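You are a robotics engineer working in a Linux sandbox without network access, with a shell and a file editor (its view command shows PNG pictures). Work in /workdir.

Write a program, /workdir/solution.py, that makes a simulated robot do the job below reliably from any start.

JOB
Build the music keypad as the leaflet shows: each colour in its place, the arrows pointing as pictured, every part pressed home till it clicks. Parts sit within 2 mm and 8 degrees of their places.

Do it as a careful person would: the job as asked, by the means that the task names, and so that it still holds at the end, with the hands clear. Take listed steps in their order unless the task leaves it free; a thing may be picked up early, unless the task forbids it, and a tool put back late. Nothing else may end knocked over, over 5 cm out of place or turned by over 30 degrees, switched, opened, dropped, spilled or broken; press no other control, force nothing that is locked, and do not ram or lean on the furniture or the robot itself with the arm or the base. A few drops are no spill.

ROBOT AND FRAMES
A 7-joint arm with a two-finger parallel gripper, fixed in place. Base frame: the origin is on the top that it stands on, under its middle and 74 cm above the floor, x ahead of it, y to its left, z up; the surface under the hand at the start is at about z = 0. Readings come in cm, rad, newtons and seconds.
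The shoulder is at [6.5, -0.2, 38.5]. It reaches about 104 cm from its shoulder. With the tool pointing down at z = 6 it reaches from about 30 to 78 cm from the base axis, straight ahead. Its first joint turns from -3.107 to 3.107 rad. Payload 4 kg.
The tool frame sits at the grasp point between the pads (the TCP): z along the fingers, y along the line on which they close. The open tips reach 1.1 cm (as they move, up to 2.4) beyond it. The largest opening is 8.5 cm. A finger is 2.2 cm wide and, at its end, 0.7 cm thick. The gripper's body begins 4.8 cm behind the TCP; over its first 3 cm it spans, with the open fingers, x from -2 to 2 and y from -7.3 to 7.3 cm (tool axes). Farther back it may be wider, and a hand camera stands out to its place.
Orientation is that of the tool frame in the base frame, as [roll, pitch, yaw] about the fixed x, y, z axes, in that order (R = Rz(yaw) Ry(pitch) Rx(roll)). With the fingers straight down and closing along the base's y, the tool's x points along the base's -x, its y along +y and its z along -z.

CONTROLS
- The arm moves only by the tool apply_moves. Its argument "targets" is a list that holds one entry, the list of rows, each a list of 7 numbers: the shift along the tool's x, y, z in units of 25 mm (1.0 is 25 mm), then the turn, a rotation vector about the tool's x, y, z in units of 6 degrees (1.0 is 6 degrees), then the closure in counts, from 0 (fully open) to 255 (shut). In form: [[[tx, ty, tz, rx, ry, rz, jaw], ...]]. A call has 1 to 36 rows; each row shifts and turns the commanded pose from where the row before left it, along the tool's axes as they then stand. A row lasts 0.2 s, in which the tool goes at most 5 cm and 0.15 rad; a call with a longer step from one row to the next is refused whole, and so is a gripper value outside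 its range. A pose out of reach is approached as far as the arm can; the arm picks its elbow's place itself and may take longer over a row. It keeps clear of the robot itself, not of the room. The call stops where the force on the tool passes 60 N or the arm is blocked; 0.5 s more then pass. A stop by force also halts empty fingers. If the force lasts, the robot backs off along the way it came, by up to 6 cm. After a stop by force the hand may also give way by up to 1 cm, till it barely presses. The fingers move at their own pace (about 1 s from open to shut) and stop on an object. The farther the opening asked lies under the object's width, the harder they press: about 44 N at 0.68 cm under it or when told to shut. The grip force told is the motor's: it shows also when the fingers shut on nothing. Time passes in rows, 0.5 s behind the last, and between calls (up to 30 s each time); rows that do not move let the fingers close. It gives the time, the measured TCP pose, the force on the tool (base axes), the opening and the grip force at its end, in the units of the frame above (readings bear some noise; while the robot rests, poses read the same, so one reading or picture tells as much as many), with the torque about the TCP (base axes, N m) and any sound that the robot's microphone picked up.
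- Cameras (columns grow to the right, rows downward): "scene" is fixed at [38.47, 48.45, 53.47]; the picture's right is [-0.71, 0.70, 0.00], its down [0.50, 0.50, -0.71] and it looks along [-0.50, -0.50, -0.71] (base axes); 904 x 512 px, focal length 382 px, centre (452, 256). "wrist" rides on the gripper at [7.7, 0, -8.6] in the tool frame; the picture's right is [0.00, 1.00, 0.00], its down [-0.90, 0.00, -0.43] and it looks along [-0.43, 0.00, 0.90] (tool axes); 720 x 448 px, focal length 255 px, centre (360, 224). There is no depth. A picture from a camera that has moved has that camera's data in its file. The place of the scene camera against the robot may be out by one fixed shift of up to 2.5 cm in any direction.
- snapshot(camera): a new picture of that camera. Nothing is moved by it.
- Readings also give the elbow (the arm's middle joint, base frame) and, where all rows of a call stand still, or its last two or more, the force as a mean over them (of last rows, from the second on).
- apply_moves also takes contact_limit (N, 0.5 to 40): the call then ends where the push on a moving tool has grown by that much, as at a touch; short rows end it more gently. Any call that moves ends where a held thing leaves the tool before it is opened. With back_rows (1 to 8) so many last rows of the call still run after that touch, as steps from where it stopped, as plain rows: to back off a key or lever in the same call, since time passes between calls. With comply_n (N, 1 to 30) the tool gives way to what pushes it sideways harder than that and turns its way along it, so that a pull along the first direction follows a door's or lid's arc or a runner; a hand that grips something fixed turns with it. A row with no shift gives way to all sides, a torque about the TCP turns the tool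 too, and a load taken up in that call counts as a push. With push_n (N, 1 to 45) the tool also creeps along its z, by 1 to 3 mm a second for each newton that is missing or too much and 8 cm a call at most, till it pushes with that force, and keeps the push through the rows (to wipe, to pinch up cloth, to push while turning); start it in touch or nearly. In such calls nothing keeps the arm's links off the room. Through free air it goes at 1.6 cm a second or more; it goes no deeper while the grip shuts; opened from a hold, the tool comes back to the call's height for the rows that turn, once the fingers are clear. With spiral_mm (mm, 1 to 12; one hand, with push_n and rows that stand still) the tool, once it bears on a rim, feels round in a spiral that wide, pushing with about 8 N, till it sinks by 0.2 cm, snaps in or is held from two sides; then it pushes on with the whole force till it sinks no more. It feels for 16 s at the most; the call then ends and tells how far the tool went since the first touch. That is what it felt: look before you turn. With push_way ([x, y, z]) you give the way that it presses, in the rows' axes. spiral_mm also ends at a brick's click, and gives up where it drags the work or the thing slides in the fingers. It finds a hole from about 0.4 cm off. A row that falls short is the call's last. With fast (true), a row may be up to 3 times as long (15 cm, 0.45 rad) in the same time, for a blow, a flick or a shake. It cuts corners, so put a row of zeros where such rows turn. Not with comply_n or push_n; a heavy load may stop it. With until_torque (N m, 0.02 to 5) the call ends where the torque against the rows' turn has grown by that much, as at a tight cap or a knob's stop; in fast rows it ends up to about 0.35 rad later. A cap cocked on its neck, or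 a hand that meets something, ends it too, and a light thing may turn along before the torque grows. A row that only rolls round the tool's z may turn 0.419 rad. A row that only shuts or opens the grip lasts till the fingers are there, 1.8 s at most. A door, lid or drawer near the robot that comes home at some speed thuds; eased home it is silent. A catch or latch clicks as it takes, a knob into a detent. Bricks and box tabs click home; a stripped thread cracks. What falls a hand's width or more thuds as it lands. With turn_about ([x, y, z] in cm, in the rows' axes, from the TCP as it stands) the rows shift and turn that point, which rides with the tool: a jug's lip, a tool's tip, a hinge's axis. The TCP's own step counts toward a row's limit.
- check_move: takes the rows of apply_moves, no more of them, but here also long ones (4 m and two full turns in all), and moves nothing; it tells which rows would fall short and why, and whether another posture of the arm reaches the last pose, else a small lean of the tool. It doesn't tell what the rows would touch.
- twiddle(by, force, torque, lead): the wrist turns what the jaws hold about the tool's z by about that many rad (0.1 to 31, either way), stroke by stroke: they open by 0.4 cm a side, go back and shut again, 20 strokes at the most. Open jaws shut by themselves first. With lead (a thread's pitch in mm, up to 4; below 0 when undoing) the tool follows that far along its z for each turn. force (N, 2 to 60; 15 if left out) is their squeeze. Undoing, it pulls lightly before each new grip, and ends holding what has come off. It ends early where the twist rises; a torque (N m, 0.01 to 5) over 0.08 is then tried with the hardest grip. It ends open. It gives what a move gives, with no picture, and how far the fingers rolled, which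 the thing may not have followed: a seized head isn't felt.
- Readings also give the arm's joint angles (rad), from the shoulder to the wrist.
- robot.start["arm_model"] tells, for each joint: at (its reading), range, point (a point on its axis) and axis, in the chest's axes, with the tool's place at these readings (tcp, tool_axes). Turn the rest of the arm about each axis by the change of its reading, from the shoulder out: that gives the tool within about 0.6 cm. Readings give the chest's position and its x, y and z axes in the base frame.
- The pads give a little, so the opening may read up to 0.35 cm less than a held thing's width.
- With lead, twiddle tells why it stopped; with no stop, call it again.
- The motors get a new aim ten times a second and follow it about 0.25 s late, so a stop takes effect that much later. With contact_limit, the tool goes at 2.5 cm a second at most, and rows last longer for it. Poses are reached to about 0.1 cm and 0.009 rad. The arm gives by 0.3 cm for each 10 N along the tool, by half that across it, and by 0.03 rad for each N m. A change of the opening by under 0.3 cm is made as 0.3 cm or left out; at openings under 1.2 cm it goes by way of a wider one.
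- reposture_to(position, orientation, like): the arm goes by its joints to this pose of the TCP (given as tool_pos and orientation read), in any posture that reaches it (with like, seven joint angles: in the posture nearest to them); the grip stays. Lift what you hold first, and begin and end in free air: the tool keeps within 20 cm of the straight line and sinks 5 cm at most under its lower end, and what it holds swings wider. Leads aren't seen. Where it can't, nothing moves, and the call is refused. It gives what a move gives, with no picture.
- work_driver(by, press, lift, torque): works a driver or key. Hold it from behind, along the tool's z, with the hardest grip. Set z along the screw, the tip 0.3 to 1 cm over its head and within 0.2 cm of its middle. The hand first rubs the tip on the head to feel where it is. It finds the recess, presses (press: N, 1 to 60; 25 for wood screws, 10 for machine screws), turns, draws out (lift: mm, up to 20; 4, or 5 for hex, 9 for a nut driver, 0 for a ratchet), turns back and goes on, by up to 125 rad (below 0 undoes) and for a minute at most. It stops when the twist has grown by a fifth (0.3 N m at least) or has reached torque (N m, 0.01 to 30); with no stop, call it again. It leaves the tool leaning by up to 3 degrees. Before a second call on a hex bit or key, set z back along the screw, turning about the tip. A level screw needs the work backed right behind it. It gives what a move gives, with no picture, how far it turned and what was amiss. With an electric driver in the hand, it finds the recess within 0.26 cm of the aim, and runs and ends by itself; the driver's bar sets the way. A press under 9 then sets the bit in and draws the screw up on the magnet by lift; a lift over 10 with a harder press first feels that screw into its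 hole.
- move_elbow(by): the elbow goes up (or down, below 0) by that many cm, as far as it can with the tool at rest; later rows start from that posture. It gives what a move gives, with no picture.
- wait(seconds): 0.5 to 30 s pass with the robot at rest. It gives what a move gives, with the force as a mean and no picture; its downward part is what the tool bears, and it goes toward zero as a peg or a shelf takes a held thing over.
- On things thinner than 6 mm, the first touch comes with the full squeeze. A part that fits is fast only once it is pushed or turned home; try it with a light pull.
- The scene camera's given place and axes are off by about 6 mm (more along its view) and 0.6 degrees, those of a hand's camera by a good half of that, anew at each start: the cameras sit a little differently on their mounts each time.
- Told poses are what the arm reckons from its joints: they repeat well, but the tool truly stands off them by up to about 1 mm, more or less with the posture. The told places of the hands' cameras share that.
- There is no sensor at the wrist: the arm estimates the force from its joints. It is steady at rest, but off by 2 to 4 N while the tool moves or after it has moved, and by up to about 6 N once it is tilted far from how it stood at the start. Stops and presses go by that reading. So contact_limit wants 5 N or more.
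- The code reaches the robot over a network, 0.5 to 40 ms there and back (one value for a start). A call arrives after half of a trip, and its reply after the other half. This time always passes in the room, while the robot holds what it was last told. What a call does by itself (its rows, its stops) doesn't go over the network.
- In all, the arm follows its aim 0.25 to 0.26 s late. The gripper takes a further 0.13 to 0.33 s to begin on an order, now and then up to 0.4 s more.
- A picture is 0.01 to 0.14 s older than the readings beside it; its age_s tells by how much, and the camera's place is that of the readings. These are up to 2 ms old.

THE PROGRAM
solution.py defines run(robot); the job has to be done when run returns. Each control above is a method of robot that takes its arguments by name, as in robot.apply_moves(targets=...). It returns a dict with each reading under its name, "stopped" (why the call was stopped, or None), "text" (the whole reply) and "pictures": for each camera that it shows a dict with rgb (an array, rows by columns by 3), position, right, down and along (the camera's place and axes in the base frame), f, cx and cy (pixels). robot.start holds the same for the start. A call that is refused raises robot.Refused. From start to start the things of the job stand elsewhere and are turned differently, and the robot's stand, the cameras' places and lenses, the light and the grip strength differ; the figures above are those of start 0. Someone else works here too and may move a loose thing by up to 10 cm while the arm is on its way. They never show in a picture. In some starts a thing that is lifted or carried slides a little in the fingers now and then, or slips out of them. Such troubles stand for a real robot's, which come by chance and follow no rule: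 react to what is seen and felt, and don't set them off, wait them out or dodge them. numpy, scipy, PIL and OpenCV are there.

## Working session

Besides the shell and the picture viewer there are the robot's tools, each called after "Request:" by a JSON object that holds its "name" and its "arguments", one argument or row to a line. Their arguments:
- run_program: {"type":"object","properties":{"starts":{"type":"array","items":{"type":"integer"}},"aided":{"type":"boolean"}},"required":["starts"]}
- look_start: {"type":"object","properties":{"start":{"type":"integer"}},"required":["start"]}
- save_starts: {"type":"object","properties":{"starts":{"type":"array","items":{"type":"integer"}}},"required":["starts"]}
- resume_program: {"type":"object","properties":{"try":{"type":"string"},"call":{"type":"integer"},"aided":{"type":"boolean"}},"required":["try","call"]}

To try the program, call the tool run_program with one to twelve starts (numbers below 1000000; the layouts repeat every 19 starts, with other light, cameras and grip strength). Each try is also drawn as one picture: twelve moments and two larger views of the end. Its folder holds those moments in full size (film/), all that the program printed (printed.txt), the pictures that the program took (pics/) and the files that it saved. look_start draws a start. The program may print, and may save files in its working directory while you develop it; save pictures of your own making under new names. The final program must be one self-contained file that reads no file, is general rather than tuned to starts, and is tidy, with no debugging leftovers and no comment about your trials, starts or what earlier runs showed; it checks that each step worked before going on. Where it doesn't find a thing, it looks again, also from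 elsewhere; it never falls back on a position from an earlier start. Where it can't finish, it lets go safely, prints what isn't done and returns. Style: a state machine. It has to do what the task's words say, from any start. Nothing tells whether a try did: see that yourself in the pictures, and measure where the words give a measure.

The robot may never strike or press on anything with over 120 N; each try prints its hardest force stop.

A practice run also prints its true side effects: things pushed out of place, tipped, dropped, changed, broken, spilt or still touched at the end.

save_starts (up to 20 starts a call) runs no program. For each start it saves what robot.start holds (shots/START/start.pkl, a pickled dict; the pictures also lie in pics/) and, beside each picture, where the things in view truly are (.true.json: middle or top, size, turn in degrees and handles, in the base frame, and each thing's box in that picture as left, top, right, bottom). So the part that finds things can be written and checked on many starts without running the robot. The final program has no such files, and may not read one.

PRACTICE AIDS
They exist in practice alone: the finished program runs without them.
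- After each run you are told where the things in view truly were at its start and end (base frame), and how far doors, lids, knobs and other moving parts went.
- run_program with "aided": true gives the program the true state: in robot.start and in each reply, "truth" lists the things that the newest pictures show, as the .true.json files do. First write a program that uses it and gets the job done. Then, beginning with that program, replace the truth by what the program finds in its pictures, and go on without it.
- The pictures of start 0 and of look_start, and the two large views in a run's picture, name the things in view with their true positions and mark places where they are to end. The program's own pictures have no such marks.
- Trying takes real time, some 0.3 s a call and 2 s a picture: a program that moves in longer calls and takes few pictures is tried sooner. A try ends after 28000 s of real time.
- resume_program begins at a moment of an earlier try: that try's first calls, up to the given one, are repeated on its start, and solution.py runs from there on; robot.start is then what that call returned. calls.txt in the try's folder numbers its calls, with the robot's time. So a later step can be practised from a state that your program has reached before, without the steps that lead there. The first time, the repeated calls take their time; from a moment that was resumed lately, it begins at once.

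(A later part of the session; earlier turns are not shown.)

```bash
cd /workdir; cut -d'[' -f1-4 runs/006*/printed.txt | cut -c1-90
```

```text
ik [-0.    0.48  0.    1.66  0.    1.01 -0.5 ] 8.520773564815602e-16
rep 9.3 [-0.04 -0.01 -0.02] [0.001 0.002 0.005] [0.6, 0.8, 0.0] 
far 10.9 [ 0.   -0.07 -0.05] [0.002 0.003 0.005] [2.5, -1.4, -0.1] 
big 12.4 [ 0.03 -0.04  0.  ] [ 0.001 -0.001 -0.002] [2.1, -1.0, -0.8] 
big 14.1 [ 0.01 -0.06  0.01] [-0.003 -0.003  0.004] [0.1, -0.5, -0.2] 
big 16.0 [ 0.05 -0.01 -0.01] [ 0.003  0.001 -0.001] [1.8, -1.8, -1.1] 
big 17.6 [ 0.   -0.03  0.  ] [-0.004  0.001 -0.001] [0.7, -0.6, 0.1] 
big 19.3 [ 0.03 -0.08  0.  ] [-0.001  0.001 -0.001] [2.0, -1.1, -1.5] 
big 20.4 [ 0.02 -0.07 -0.  ] [-0.003 -0.004 -0.003] [2.0, -0.7, -0.8] 
big 21.5 [ 0.08 -0.06  0.02] [-0.002  0.002  0.   ] [-0.2, -0.8, 0.8] 
big 23.1 [-0.01 -0.03 -0.01] [0.002 0.001 0.002] [1.6, -2.5, 0.3] 
big 24.0 [ 0.05 -0.05  0.01] [-0.001 -0.003  0.004] [0.6, -1.0, 0.8] 
big 24.9 [ 0.   -0.03  0.03] [0.002 0.001 0.   ] [-0.3, -0.1, -1.8] 
bighold 26.6 [ 0.01 -0.    0.01] [ 0.001 -0.001  0.004] [2.6, -0.7, 0.7] 
bighold 28.5 [-0.03 -0.05 -0.03] [-0.001  0.002 -0.002] [1.4, -1.1, 0.9] 
bighold 30.4 [ 0.03 -0.06  0.  ] [ 0.003 -0.002  0.003] [0.8, -0.3, 0.0] 
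bighold 32.3 [-0.04 -0.06 -0.02] [ 0.    -0.002 -0.   ] [0.1, 0.6, 1.3] 
bighold 34.0 [-0.03 -0.08  0.02] [ 0.003 -0.     0.002] [1.2, -0.5, -0.2] 
bighold 36.1 [-0.04  0.   -0.01] [-0.001  0.002 -0.002] [2.4, -0.6, 0.7] 
 37.0 [-0.02  0.02  0.05] [-0.002  0.003 -0.002] [1.3, -3.1, 0.8] 
small 37.7 [ 0.09 -0.    0.01] [-0.001  0.002 -0.002] [2.2, -2.9, 1.5] 
small 38.5 [-0.   -0.08 -0.02] [-0.001  0.002 -0.004] [1.9, -2.6, 1.8] 
small 39.1 [-0.01 -0.04 -0.01] [-0.001  0.002 -0.002] [1.9, -2.7, 1.2] 
small 39.9 [ 0.01 -0.04 -0.03] [-0.001  0.002 -0.002] [1.2, -2.2, 1.3] 
small 40.6 [ 0.03 -0.08 -0.01] [-0.001  0.002 -0.002] [1.6, -2.0, 1.3] 
small 41.3 [ 0.03 -0.07 -0.02] [-0.001  0.002 -0.002] [1.5, -2.5, 1.1] 
small 42.0 [-0.01 -0.02  0.02] [-0.001  0.002 -0.002] [1.5, -2.3, 1.4] 
small 42.7 [ 0.02 -0.02 -0.02] [-0.001  0.002 -0.002] [0.6, -2.1, 0.2] 
small 43.4 [ 0.02  0.02 -0.04] [-0.001  0.002 -0.002] [0.5, -1.8, 0.0] 
small 44.1 [-0.   -0.05  0.01] [-0.001  0.002 -0.002] [0.2, -0.7, 0.6] 
small 44.8 [ 0.04 -0.02 -0.  ] [-0.001  0.002 -0.002] [0.6, -0.3, 0.5] 
small 45.5 [-0.01 -0.03  0.  ] [-0.001  0.002 -0.002] [1.1, -0.1, 0.6] 
x.02 46.2 [-0.03 -0.06 -0.01] [-0.001  0.002 -0.002] [1.1, -0.1, 0.5] 
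x.02 46.9 [-0.05 -0.06 -0.01] [-0.001  0.002 -0.002] [1.1, -0.1, 0.5] 
x.02 47.6 [-0.07 -0.06 -0.01] [-0.001  0.002 -0.002] [1.0, -0.1, 0.5] 
x.02 48.3 [ 0.07 -0.03 -0.01] [-0.001  0.002 -0.002] [0.5, 0.4, 0.4] 
x.02 49.0 [ 0.05 -0.03  0.  ] [-0.001  0.002 -0.002] [0.5, 0.4, 0.5] 
x.02 49.7 [ 0.03 -0.03  0.  ] [-0.001  0.002 -0.002] [0.6, 0.4, 0.4] 
x.02 50.4 [ 0.01 -0.03  0.  ] [-0.001  0.002 -0.002] [0.6, 0.4, 0.4] 
x.02 51.1 [-0.01 -0.03  0.  ] [-0.001  0.002 -0.002] [0.6, 0.4, 0.4] 
x.02 51.9 [-0.03 -0.03  0.  ] [-0.001  0.002 -0.002] [0.6, 0.4, 0.4] 
x.02 52.5 [ 0.03 -0.02 -0.03] [-0.001  0.002 -0.002] [0.1, 0.4, 0.7] 
x.02 53.3 [ 0.02 -0.02  0.  ] [-0.001  0.002 -0.002] [0.0, 0.4, 0.8] 
x.02 54.0 [-0.   -0.02  0.  ] [-0.001  0.002 -0.002] [0.1, 0.4, 0.8] 
x.02 54.7 [-0.02 -0.02  0.  ] [-0.001  0.002 -0.002] [0.1, 0.5, 0.8] 
x.02 55.4 [ 0.11 -0.03  0.02] [-0.001  0.002 -0.002] [-0.4, 0.4, 0.6] 
x.02 56.1 [ 0.07 -0.03  0.01] [-0.001  0.002 -0.002] [-0.4, 0.4, 0.6] 
x.02 56.8 [ 0.06 -0.04  0.02] [-0.001  0.002 -0.002] [-0.4, 0.4, 0.5] 
x.02 57.5 [ 0.04 -0.04  0.01] [-0.001  0.002 -0.002] [-0.4, 0.4, 0.5] 
x.02 58.2 [ 0.02 -0.04  0.01] [-0.001  0.002 -0.002] [-0.4, 0.4, 0.5] 
x.02 58.9 [-0.   -0.04  0.01] [-0.001  0.002 -0.002] [-0.4, 0.3, 0.5] 
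x.02 59.6 [ 0.08 -0.02 -0.01] [-0.001  0.002 -0.002] [0.3, 0.8, 0.6] 
x.02 60.3 [ 0.06 -0.03  0.01] [-0.001  0.002 -0.002] [0.3, 0.7, 0.7] 
x.02 61.0 [ 0.04 -0.03  0.01] [-0.001  0.002 -0.002] [0.3, 0.8, 0.7] 
x.02 61.7 [ 0.02 -0.03  0.01] [-0.001  0.002 -0.002] [0.3, 0.7, 0.7] 
x.02 62.4 [ 0.08 -0.    0.03] [-0.001  0.002 -0.002] [0.7, 0.0, 1.3] 
x.02 63.1 [ 0.05 -0.    0.03] [-0.001  0.002 -0.002] [0.7, 0.0, 1.3] 
x.02 63.8 [ 0.03 -0.    0.02] [-0.001  0.002 -0.002] [0.7, 0.1, 1.2] 
x.02 64.5 [ 0.02 -0.    0.02] [-0.001  0.002 -0.002] [0.7, 0.1, 1.2] 
x.02 65.2 [ 0.09 -0.09  0.01] [-0.001  0.002 -0.002] [0.9, 0.3, 1.1] 
x.02 66.0 [ 0.15  0.01 -0.01] [-0.001  0.002 -0.002] [0.3, 0.0, 1.2] 
x.02 66.7 [ 0.13  0.01 -0.02] [-0.001  0.002 -0.002] [0.3, 0.0, 1.3] 
z.15 67.4 [ 0.1  -0.    0.03] [-0.001  0.002 -0.002] [0.2, -0.3, 1.2] 
z.15 68.1 [ 0.09  0.04 -0.03] [-0.001  0.002 -0.002] [0.6, -0.8, 0.9] 
z.15 68.8 [0.1  0.01 0.01] [-0.001  0.002 -0.002] [0.9, -0.9, 0.7] 
z.15 69.5 [0.08 0.02 0.04] [-0.001  0.002 -0.002] [1.0, -1.1, 0.6] 
z.15 70.2 [ 0.06  0.03 -0.01] [-0.001  0.002 -0.002] [1.1, -1.5, 0.8] 
z.15 70.9 [ 0.08 -0.01  0.02] [-0.001  0.002 -0.002] [1.0, -1.8, 0.5] 
z.15 71.6 [0.09 0.02 0.04] [-0.001  0.002 -0.002] [1.3, -1.6, 0.9] 
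z.15 72.3 [ 0.14 -0.    0.05] [-0.001  0.002 -0.002] [1.3, -1.4, 0.8] 
z.15 73.0 [ 0.14 -0.02 -0.06] [-0.001  0.002 -0.002] [1.7, -1.2, 1.0] 
z.15 73.7 [ 0.12  0.02 -0.02] [-0.001  0.002 -0.002] [1.5, -1.3, 1.0] 
z.15 74.4 [ 0.1  -0.    0.03] [-0.001  0.002 -0.002] [1.7, -1.7, 0.9] 
z.15 75.1 [ 0.11  0.01 -0.04] [-0.001  0.002 -0.002] [1.6, -2.1, 0.7] 
zslow 77.6 [ 0.09 -0.03 -0.05] [-0.001  0.002 -0.002] [0.8, -1.7, -0.9] 
zslow 80.1 [ 0.08  0.05 -0.04] [-0.001  0.002 -0.002] [0.9, -2.9, 0.3] 
zslow 82.6 [ 0.1  -0.   -0.02] [-0.001  0.002 -0.002] [0.9, -2.4, -0.5] 
zslow 85.1 [ 0.09  0.01 -0.02] [-0.001  0.002 -0.002] [1.6, -0.9, 0.6] 
zslow 87.6 [ 0.09 -0.01  0.  ] [-0.001  0.002 -0.002] [0.7, -0.9, -0.7] 
zslow 90.2 [0.09 0.01 0.02] [-0.001  0.002 -0.002] [1.2, -0.3, 0.8] 
zlim 91.5 [ 0.07 -0.    0.01] [-0.001  0.002 -0.002] [0.9, -0.5, 0.2] 
zlim 92.8 [0.11 0.01 0.03] [-0.001  0.002 -0.002] [1.1, -0.8, 1.1] 
zlim 94.1 [ 0.09 -0.01  0.02] [-0.001  0.002 -0.002] [-0.4, -0.7, -1.1] 
zlim 95.4 [ 0.12 -0.01 -0.04] [-0.001  0.002 -0.002] [-0.5, -0.9, -0.4] 
zlim 96.7 [ 0.13 -0.01 -0.01] [-0.001  0.002 -0.002] [0.3, -1.6, -0.1] 
zlim 98.0 [ 0.15 -0.   -0.03] [-0.001  0.002 -0.002] [0.2, -0.9, 0.9] 
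rz.002 98.7 [ 0.11  0.01 -0.04] [-0.001  0.002 -0.   ] [0.1, -1.0, 0.8] 
rz.002 99.4 [ 0.12  0.01 -0.04] [-0.001  0.002  0.002] [0.0, -1.0, 0.8] 
rz.002 100.1 [ 0.12  0.01 -0.04] [-0.001  0.002  0.004] [0.1, -1.0, 0.9] 
rz.002 100.8 [ 0.12  0.01 -0.04] [-0.001  0.002  0.006] [0.0, -0.9, 0.8] 
rz.002 101.5 [ 0.12  0.01 -0.04] [-0.001  0.002  0.008] [0.1, -1.0, 0.9] 
rz.002 102.2 [ 0.12  0.01 -0.04] [-0.001  0.002  0.001] [0.4, -0.9, 0.8] 
rz.002 102.9 [ 0.12  0.01 -0.04] [-0.001  0.002  0.003] [0.4, -0.9, 0.7] 
rz.002 103.6 [ 0.12  0.01 -0.04] [-0.001  0.002  0.005] [0.4, -1.0, 0.8] 
rz.002 104.3 [ 0.12  0.01 -0.04] [-0.001  0.002  0.007] [0.5, -1.0, 0.8] 
rz.002 105.0 [ 0.12  0.02 -0.04] [-0.001  0.002 -0.   ] [0.2, -1.0, 0.8] 
rz.002 105.7 [ 0.12  0.01 -0.04] [-0.001  0.002  0.002] [0.2, -1.1, 0.7] 
rz.002 106.4 [ 0.12  0.01 -0.04] [-0.001  0.002  0.004] [0.2, -1.1, 0.7] 
ik [-0.03  1.03  0.    1.12  0.    0.99 -1.94] 6.378592843229024e-16
red 113.3 [-0.07  0.07 -0.03] [0.004 0.    0.002] [1.4, 0.0, 0.2] 
red 114.8 [ 0.08 -0.03  0.1 ] [-0.003 -0.003  0.   ] [-0.4, -0.3, -0.1] 
red 116.4 [-0.02  0.03  0.01] [ 0.    -0.002  0.003] [1.4, -0.2, -0.4] 
red 117.7 [ 0.   -0.08  0.03] [ 0.003 -0.002  0.002] [2.4, -0.9, -0.6] 
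ik [-0.03  1.03  0.    1.12  0.    0.99 -0.37] 1.1718478627575433e-15
red 126.0 [-0.01 -0.04  0.01] [-0.005  0.003  0.001] [1.0, -0.5, -0.6] 
red 127.6 [-0.03  0.01 -0.02] [-0.002 -0.001  0.001] [2.5, 0.9, 0.9] 
red 129.4 [0.06 0.04 0.01] [ 0.004  0.002 -0.   ] [0.1, -1.1, 0.7] 
red 130.4 [-0.18  0.07 -0.02] [-0.123 -0.299 -0.001] [0.9, -0.8, 1.9] 
ik [-0.36  0.75  0.    1.82  0.    0.58 -0.95] 1.0372333139535986e-15
orange 137.2 [-0.02 -0.03  0.07] [ 0.004 -0.003  0.002] [1.1, -1.0, 0.4] 
orange 138.7 [ 0.07 -0.01 -0.02] [-0.002 -0.     0.004] [1.8, 1.2, -0.2] 
orange 140.3 [-0.01 -0.02 -0.04] [-0.005 -0.002 -0.005] [0.6, 0.5, -0.6] 
orange 141.6 [-0.05  0.04  0.04] [ 0.003 -0.     0.004] [0.9, -0.2, -0.5] 
ik [-0.36  0.75  0.    1.82  0.    0.58  0.62] 1.6052406657150623e-15
orange 150.5 [-0.03  0.04 -0.01] [-0.001 -0.    -0.002] [0.9, 0.2, 0.5] 
orange 152.0 [ 0.05  0.04 -0.01] [ 0.001  0.    -0.002] [3.0, -0.3, -0.5] 
orange 153.6 [-0.05 -0.04 -0.01] [-0.    -0.    -0.002] [0.4, 0.3, 0.0] 
orange 154.9 [-0.   -0.05  0.04] [-0.002  0.003  0.005] [1.7, -0.3, 1.1] 
ik [-0.09  0.8   0.    1.69  0.    0.66 -0.26] 1.2901568125593884e-15
knob 161.7 [-0.02 -0.02 -0.04] [0.003 0.007 0.001] [1.1, -0.4, 0.1] 
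knob 163.2 [0.02 0.02 0.01] [-0.003 -0.004  0.002] [0.2, -0.2, 0.0] 
knob 164.8 [ 0.01 -0.09  0.  ] [0.004 0.002 0.004] [0.7, 0.8, 1.5] 
knob 166.2 [-0.1   0.11 -0.03] [-0.004  0.001 -0.003] [-0.7, -0.9, -0.3] 
ik [-0.48  0.56  0.    1.83  0.    0.75 -0.52] 6.771171977631423e-16
0 8.51 0.1
60 6.51 0.0
120 4.53 0.1
160 3.24 0.0
180 2.53 0.0
200 1.84 0.0
220 1.13 0.1
240 0.44 0.0
255 0.0 23.3
```

```bash
cd /workdir; cat > viz.py <<'E'
import cv2,numpy as np,pickle
def load(f): 
    d=pickle.load(open(f,'rb')); p=d['pictures']['wrist']; p['tool']=d.get('tool'); return p
def proj(p,X):
    d=np.asarray(X,float)-p['position']; z=d@p['along']
    return np.stack([p['cx']+p['f']*(d@p['right'])/z,p['cy']+p['f']*(d@p['down'])/z],-1)
def crop(p,X,h=40,f=6,gam=0.7):
    u,v=proj(p,X)
    im=cv2.getRectSubPix(p['rgb'][:,:,::-1].copy(),(2*h,2*h),(float(round(u))-.5,float(round(v))-.5))
    return (255*(cv2.resize(im,None,fx=f,fy=f,interpolation=cv2.INTER_CUBIC)/255.)**gam).astype('uint8')
E
python3 -c "
from viz import *
rows=[]
for nm,c in(('red0',[68.4,-1.9,.9]),('red1',[68.4,-1.9,.9]),('orange0',[48.8,-16.1,.5]),('knob0',[55.1,-4.1,.8])):
    rows.append(np.hstack([crop(load(f'runs/006_start7/{nm}_{t}.pkl'),c,36,6) for t in(-25,0,25,45)]))
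cv2.imwrite('v/a.png',np.vstack(rows))
"
```

```text
(no output)
```

View /workdir/v/a.png

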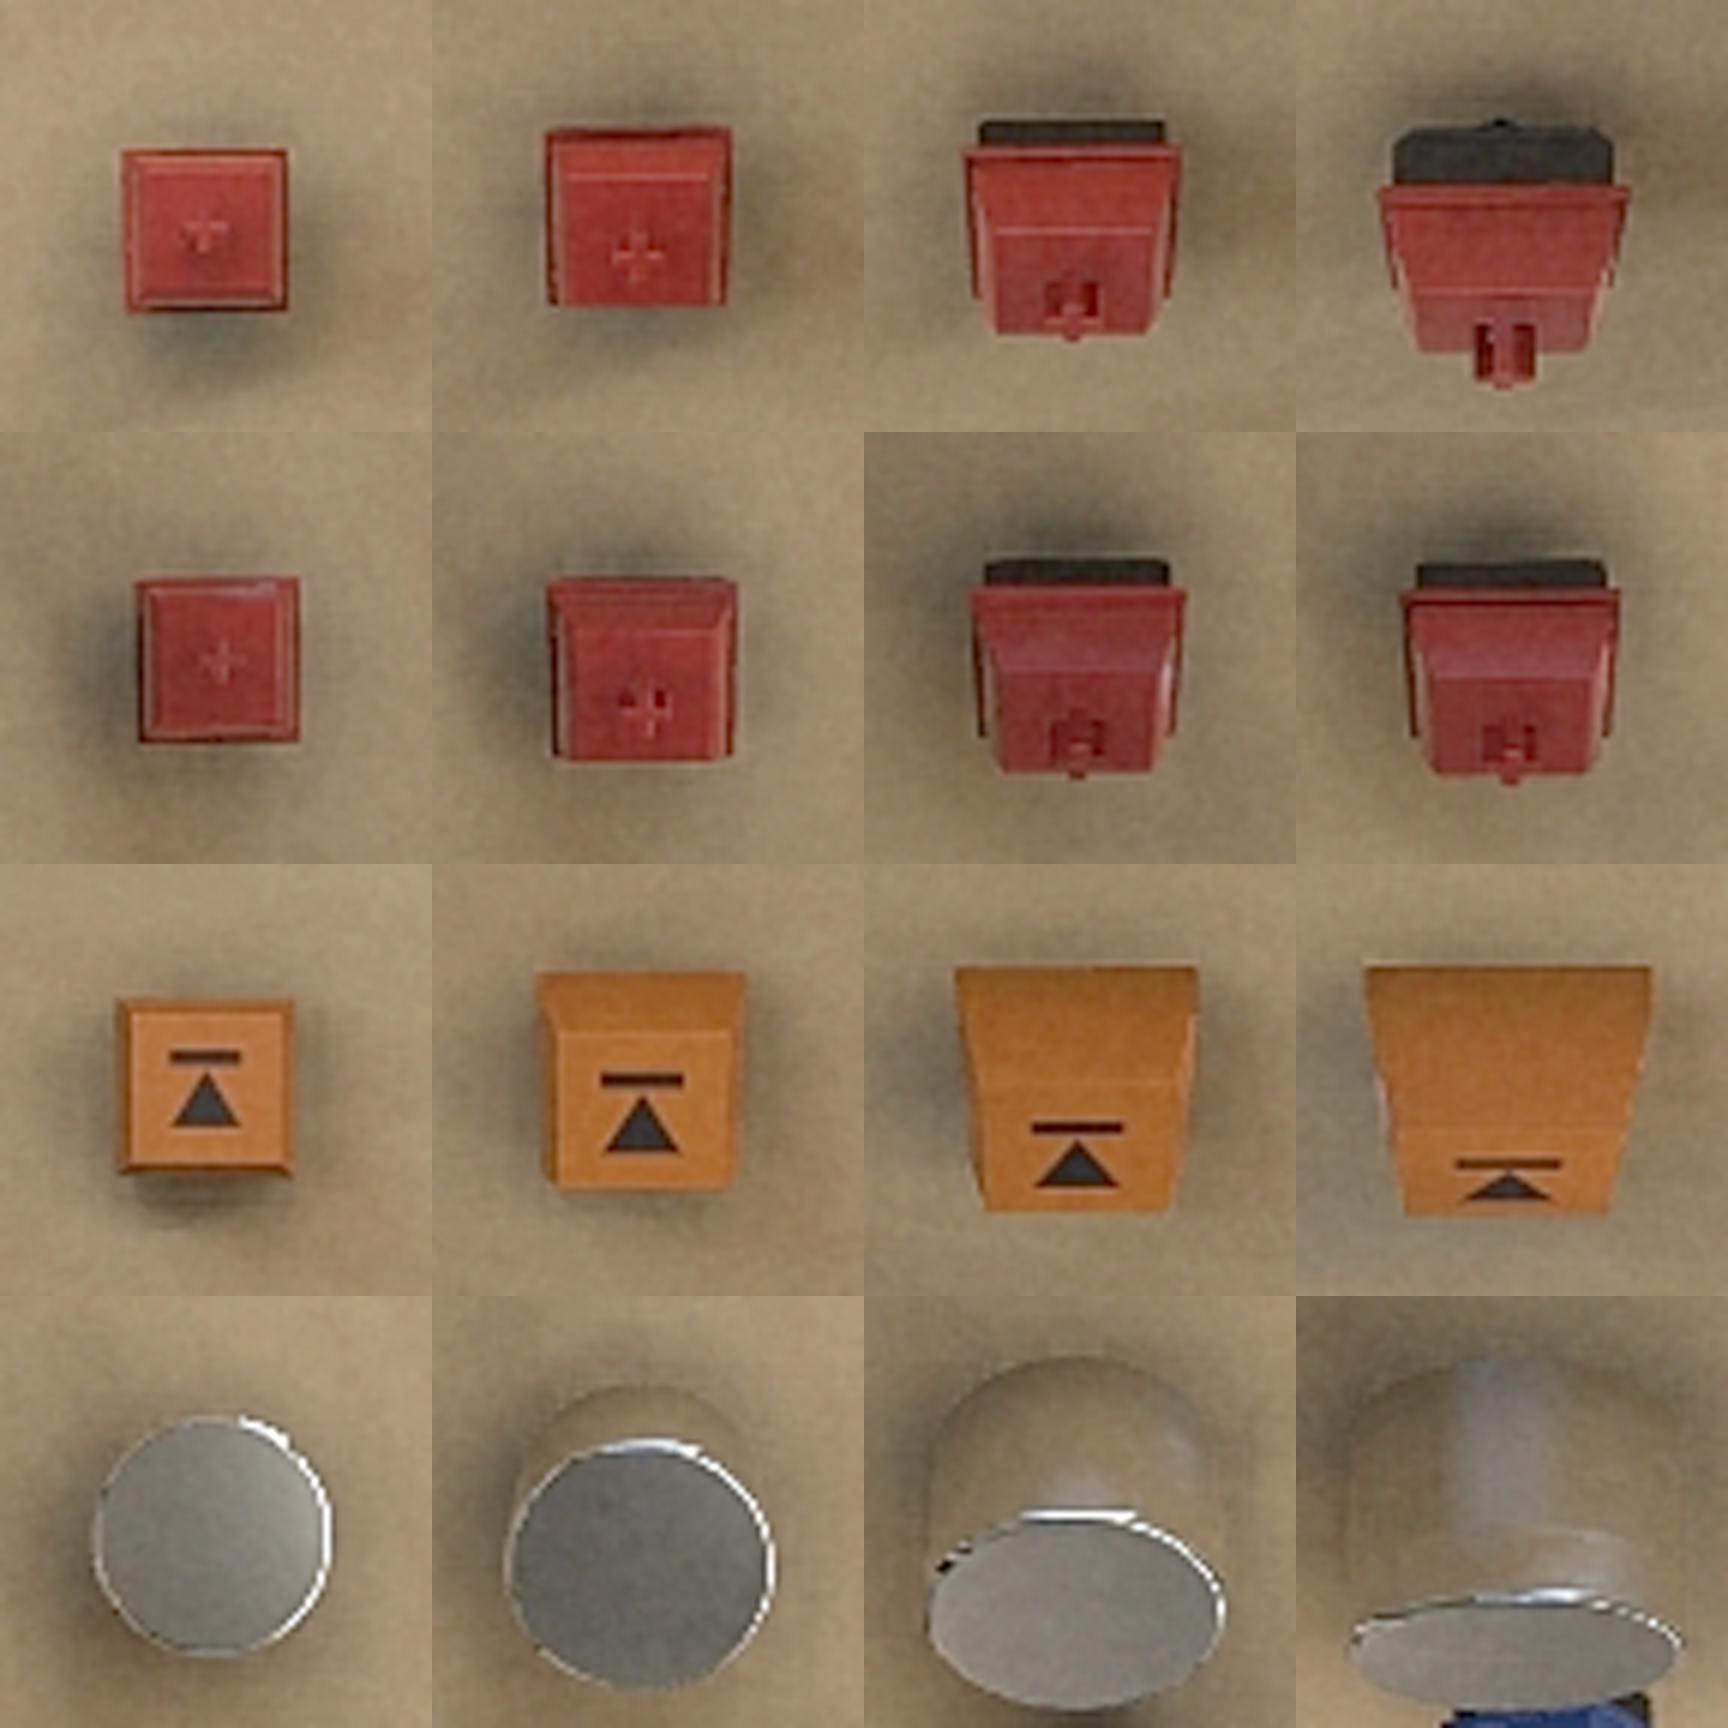

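```bash
cd /workdir; python3 -c "
import pickle,numpy as np,cv2
ims=[]
for i in range(19):
    s=pickle.load(open(f'shots/{i}/start.pkl','rb'))
    im=cv2.resize(s['pictures']['wrist']['rgb'][:,:,::-1],None,fx=0.65,fy=0.65,interpolation=cv2.INTER_AREA)
    cv2.putText(im,str(i),(10,30),0,1,(0,255,255),2); ims.append(im)
ims.append(ims[0]*0)
cv2.imwrite('v/a.png',np.vstack([np.hstack(ims[k:k+4]) for k in range(0,20,4)]))
"
```

```text
(no output)
```

View /workdir/v/a.png

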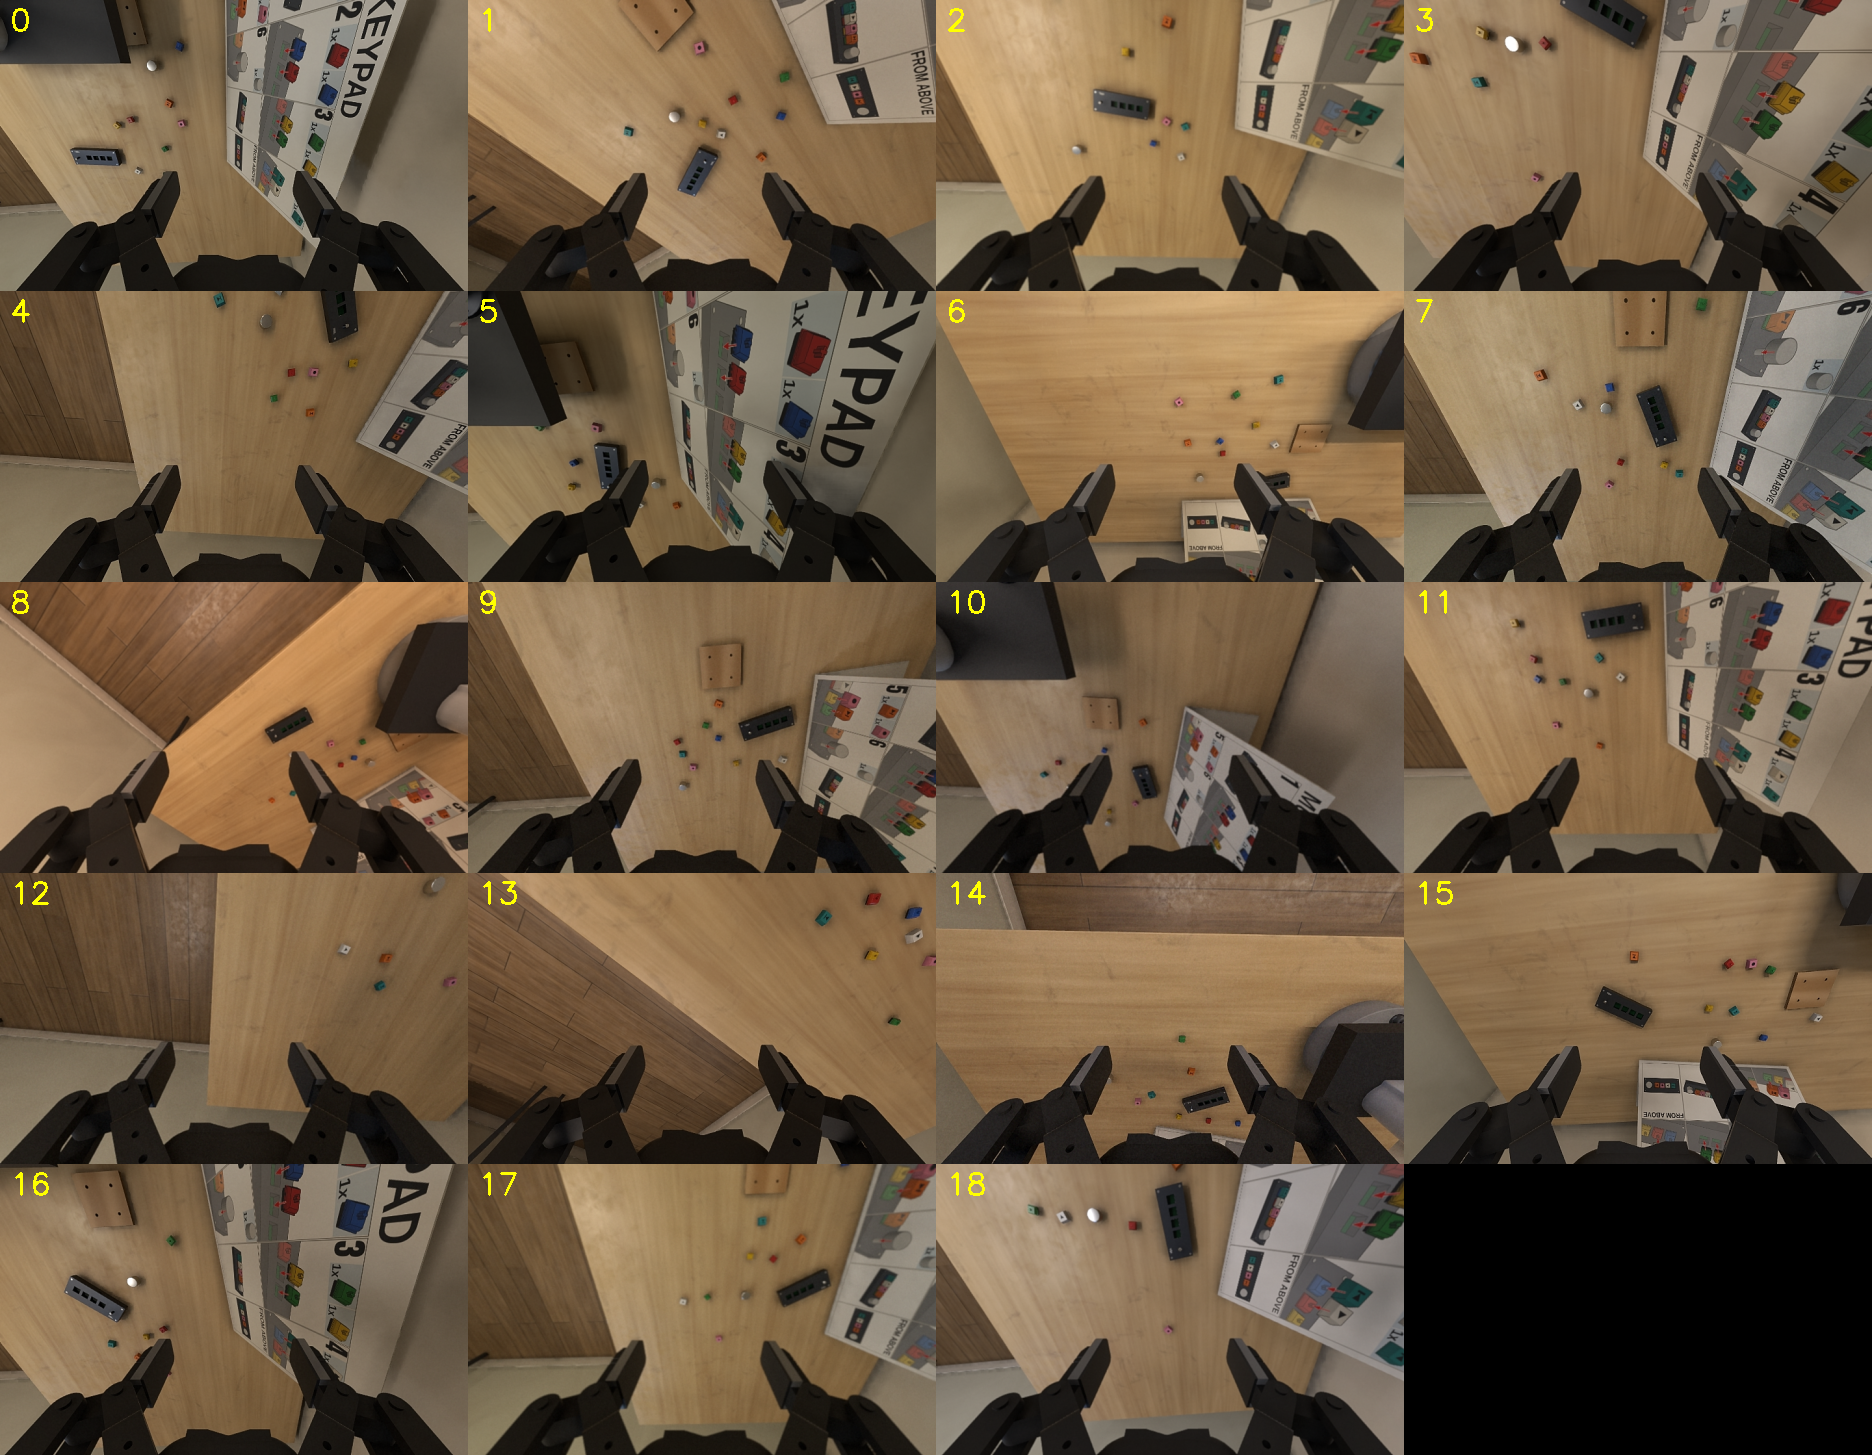

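```bash
cd /workdir; cat > geo.py <<'E'
import numpy as np,cv2,pickle,glob
from scipy.spatial.transform import Rotation as Rot
from scipy.optimize import least_squares
from scipy.ndimage import map_coordinates,gaussian_filter1d
from viz import load
class V:
    def __init__(s,p):
        s.im=p['rgb'].astype(np.float32);s.c=np.array(p['position']);s.R=Rot.from_matrix(np.array([p['right'],p['down'],p['along']]).T).as_matrix();s.f=p['f'];s.p=p
    def proj(s,X,m):
        R=s.R@Rot.from_rotvec(m[3:6]).as_matrix();c=s.c+s.R@m[:3]
        d=(X-c)@R; xy=d[...,:2]/d[...,2:]
        r2=(xy**2).sum(-1,keepdims=True)
        return xy*s.f*(1+m[6])*(1+m[7]*r2)+[359.5,223.5]
    def cen(s,m): return s.c+s.R@m[:3]
def seg(A,B,n,e=0.1):
    A=np.array(A,float);B=np.array(B,float);t=np.linspace(e,1-e,n)[:,None]
    return A+(B-A)*t,np.tile((B-A)/np.linalg.norm(B-A),(n,1))
def rect(cx,cy,a,b,z,n,e=0.1):
    c=[(cx-a,cy-b,z),(cx+a,cy-b,z),(cx+a,cy+b,z),(cx-a,cy+b,z)]
    return [seg(c[i],c[(i+1)%4],n,e) for i in range(4)]
def circ(cx,cy,r,z,n):
    t=np.arange(n)*2*np.pi/n
    return [(np.c_[cx+r*np.cos(t),cy+r*np.sin(t),z+0*t],np.c_[-np.sin(t),np.cos(t),0*t])]
def cat(L): return np.vstack([l[0] for l in L]),np.vstack([l[1] for l in L])
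def meas(v,P,T,m,reach):
    u=v.proj(P,m);t=v.proj(P+T*0.01,m)-u;t/=np.linalg.norm(t,axis=1)[:,None];n=np.c_[-t[:,1],t[:,0]]
    s=np.arange(-reach-2,reach+2.01,0.25);w=np.array([-1,0,1.])*0.7
    q=u[:,None,None]+n[:,None,None]*s[None,:,None,None]+t[:,None,None]*w[None,None,:,None]
    pr=np.stack([map_coordinates(v.im[...,k],[q[...,1],q[...,0]],order=1,mode='nearest') for k in range(3)],-1).mean(2)
    g=np.linalg.norm(gaussian_filter1d(pr,2.0,axis=1,order=1),axis=2)*4
    g2=g.copy();g2[:,:8]=0;g2[:,-8:]=0
    i=g2.argmax(1);a=np.arange(len(i))
    y0,y1,y2=g[a,i-1],g[a,i],g[a,i+1]
    d=s[i]+0.25*0.5*(y0-y2)/np.minimum(y0-2*y1+y2,-1e-6)
    ok=(y1>=y0)&(y1>=y2)&(y1>4)
    return u+n*np.where(ok,d,0)[:,None],n,ok*np.minimum(y1/20,1)
def place(P,x):
    R=Rot.from_rotvec([0,0,x[3]]).as_matrix();return P@R.T+x[:3]
def overlay(v,P,m,f=6,pad=12):
    u=v.proj(P,m);lo=np.maximum(np.floor(u.min(0)-pad).astype(int),0);hi=np.ceil(u.max(0)+pad).astype(int)
    im=v.im[lo[1]:hi[1],lo[0]:hi[0],::-1]
    im=(255*(np.clip(cv2.resize(im,None,fx=f,fy=f,interpolation=cv2.INTER_CUBIC),0,255)/255)**0.7).astype('uint8').copy()
    for p in (u-lo+0.5)*f-0.5: cv2.circle(im,(int(round(p[0])),int(round(p[1]))),1,(0,255,0),-1)
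    return im
def tile(ims,n):
    h=max(i.shape[0] for i in ims);w=max(i.shape[1] for i in ims)
    ims=[cv2.copyMakeBorder(i,0,h-i.shape[0],0,w-i.shape[1],0) for i in ims]
    while len(ims)%n: ims.append(ims[0]*0)
    return np.vstack([np.hstack(ims[k:k+n]) for k in range(0,len(ims),n)])
E
cat > g1.py <<'E'
from geo import *
vs=[V(load(f'runs/005_start7/case{k}.pkl')) for k in range(8)]+[V(load(f'runs/004_start7/case0.pkl'))]
names=['a','b','h','sx','sy','sr','sh','x0','pitch','hw','hy']
g0=np.array([6.2,2.4,1.6,5.7,1.9,0.2,0.03,-4.0,1.9,0.7,0])
def model(g):
    a,b,h,sx,sy,sr,sh,x0,pitch,hw,hy=g
    L=rect(0,0,a,b,h,14,0.05)
    for i in(-1,1):
        for j in(-1,1): L+=circ(i*sx,j*sy,sr,h+sh,10)
    for k in range(4): L+=rect(x0+k*pitch,hy,hw,hw,h,4,0.2)
    return cat(L)
x=np.r_[np.zeros(8),57.3,6.4,0,np.radians(21),g0]
sig=np.r_[[.4]*3,[.007]*3,.01,.01,10,10,1e-3,1,[1]*11]; x0=x.copy()
for reach in(8,6,4,3,2,2,1.5,1.5,1.5):
    P,T=model(x[12:]);Pw=place(P,x[8:12]);Tw=place(T,np.r_[0,0,0,x[11]])
    M=[meas(v,Pw,Tw,x[:8],reach) for v in vs]
    def res(x):
        Pw=place(model(x[12:])[0],x[8:12])
        return np.concatenate([((v.proj(Pw,x[:8])-q)*n).sum(1)*w for v,(q,n,w) in zip(vs,M)]+[(x-x0)/sig*0.3])
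    r=least_squares(res,x,loss='cauchy',f_scale=max(0.2,reach/5));x=r.x
    print(reach,np.median(abs(r.fun[r.fun!=0])).round(3),x[:12].round(4))
print(dict(zip(names,x[12:].round(3))))
np.save('cal7.npy',x)
Pw=place(model(x[12:])[0],x[8:12])
cv2.imwrite('v/a.png',tile([overlay(v,Pw,x[:8],4) for v in (vs[1],vs[3],vs[5],vs[8])],2))
E
python3 g1.py
```

```text
8 0.309 [-2.51000e-02 -1.32100e-01 -1.88400e-01 -2.40000e-03  4.40000e-03
  7.20000e-03  7.30000e-03  1.32000e-02  5.73524e+01  6.41180e+00
  0.00000e+00  3.62400e-01]
6 0.207 [-1.70000e-02 -1.90900e-01  9.79000e-02 -1.70000e-03  4.30000e-03
  3.10000e-03  1.80000e-03 -1.40000e-03  5.73542e+01  6.41470e+00
  0.00000e+00  3.67600e-01]
4 0.166 [-2.60000e-02 -1.99500e-01  1.14600e-01 -1.80000e-03  4.90000e-03
  1.50000e-03 -2.00000e-04  1.21000e-02  5.73533e+01  6.41550e+00
  0.00000e+00  3.69300e-01]
3 0.16 [-3.99000e-02 -2.26900e-01  1.26600e-01 -2.30000e-03  5.60000e-03
  3.00000e-04  0.00000e+00  1.38000e-02  5.73533e+01  6.41560e+00
  0.00000e+00  3.70500e-01]
2 0.146 [-4.95000e-02 -2.55800e-01  1.46500e-01 -2.70000e-03  6.10000e-03
 -8.00000e-04 -2.00000e-04  1.24000e-02  5.73538e+01  6.41630e+00
 -0.00000e+00  3.71700e-01]
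2 0.145 [-5.13000e-02 -2.67300e-01  1.59700e-01 -2.90000e-03  6.20000e-03
 -1.00000e-03 -6.00000e-04  1.15000e-02  5.73539e+01  6.41670e+00
 -0.00000e+00  3.71800e-01]
1.5 0.135 [-6.07000e-02 -2.84800e-01  1.68800e-01 -3.30000e-03  6.60000e-03
 -2.00000e-03 -8.00000e-04  1.23000e-02  5.73538e+01  6.41710e+00
 -0.00000e+00  3.72900e-01]
1.5 0.136 [-5.92000e-02 -2.80200e-01  1.61800e-01 -3.30000e-03  6.60000e-03
 -1.90000e-03 -9.00000e-04  1.15000e-02  5.73539e+01  6.41700e+00
 -0.00000e+00  3.72800e-01]
1.5 0.136 [-5.89000e-02 -2.79800e-01  1.60700e-01 -3.30000e-03  6.50000e-03
 -1.90000e-03 -9.00000e-04  1.15000e-02  5.73539e+01  6.41690e+00
 -0.00000e+00  3.72700e-01]
{'a': np.float64(6.217), 'b': np.float64(2.411), 'h': np.float64(1.554), 'sx': np.float64(6.02), 'sy': np.float64(2.185), 'sr': np.float64(0.232), 'sh': np.float64(0.003), 'x0': np.float64(-4.115), 'pitch': np.float64(1.913), 'hw': np.float64(0.71), 'hy': np.float64(0.0)}
```

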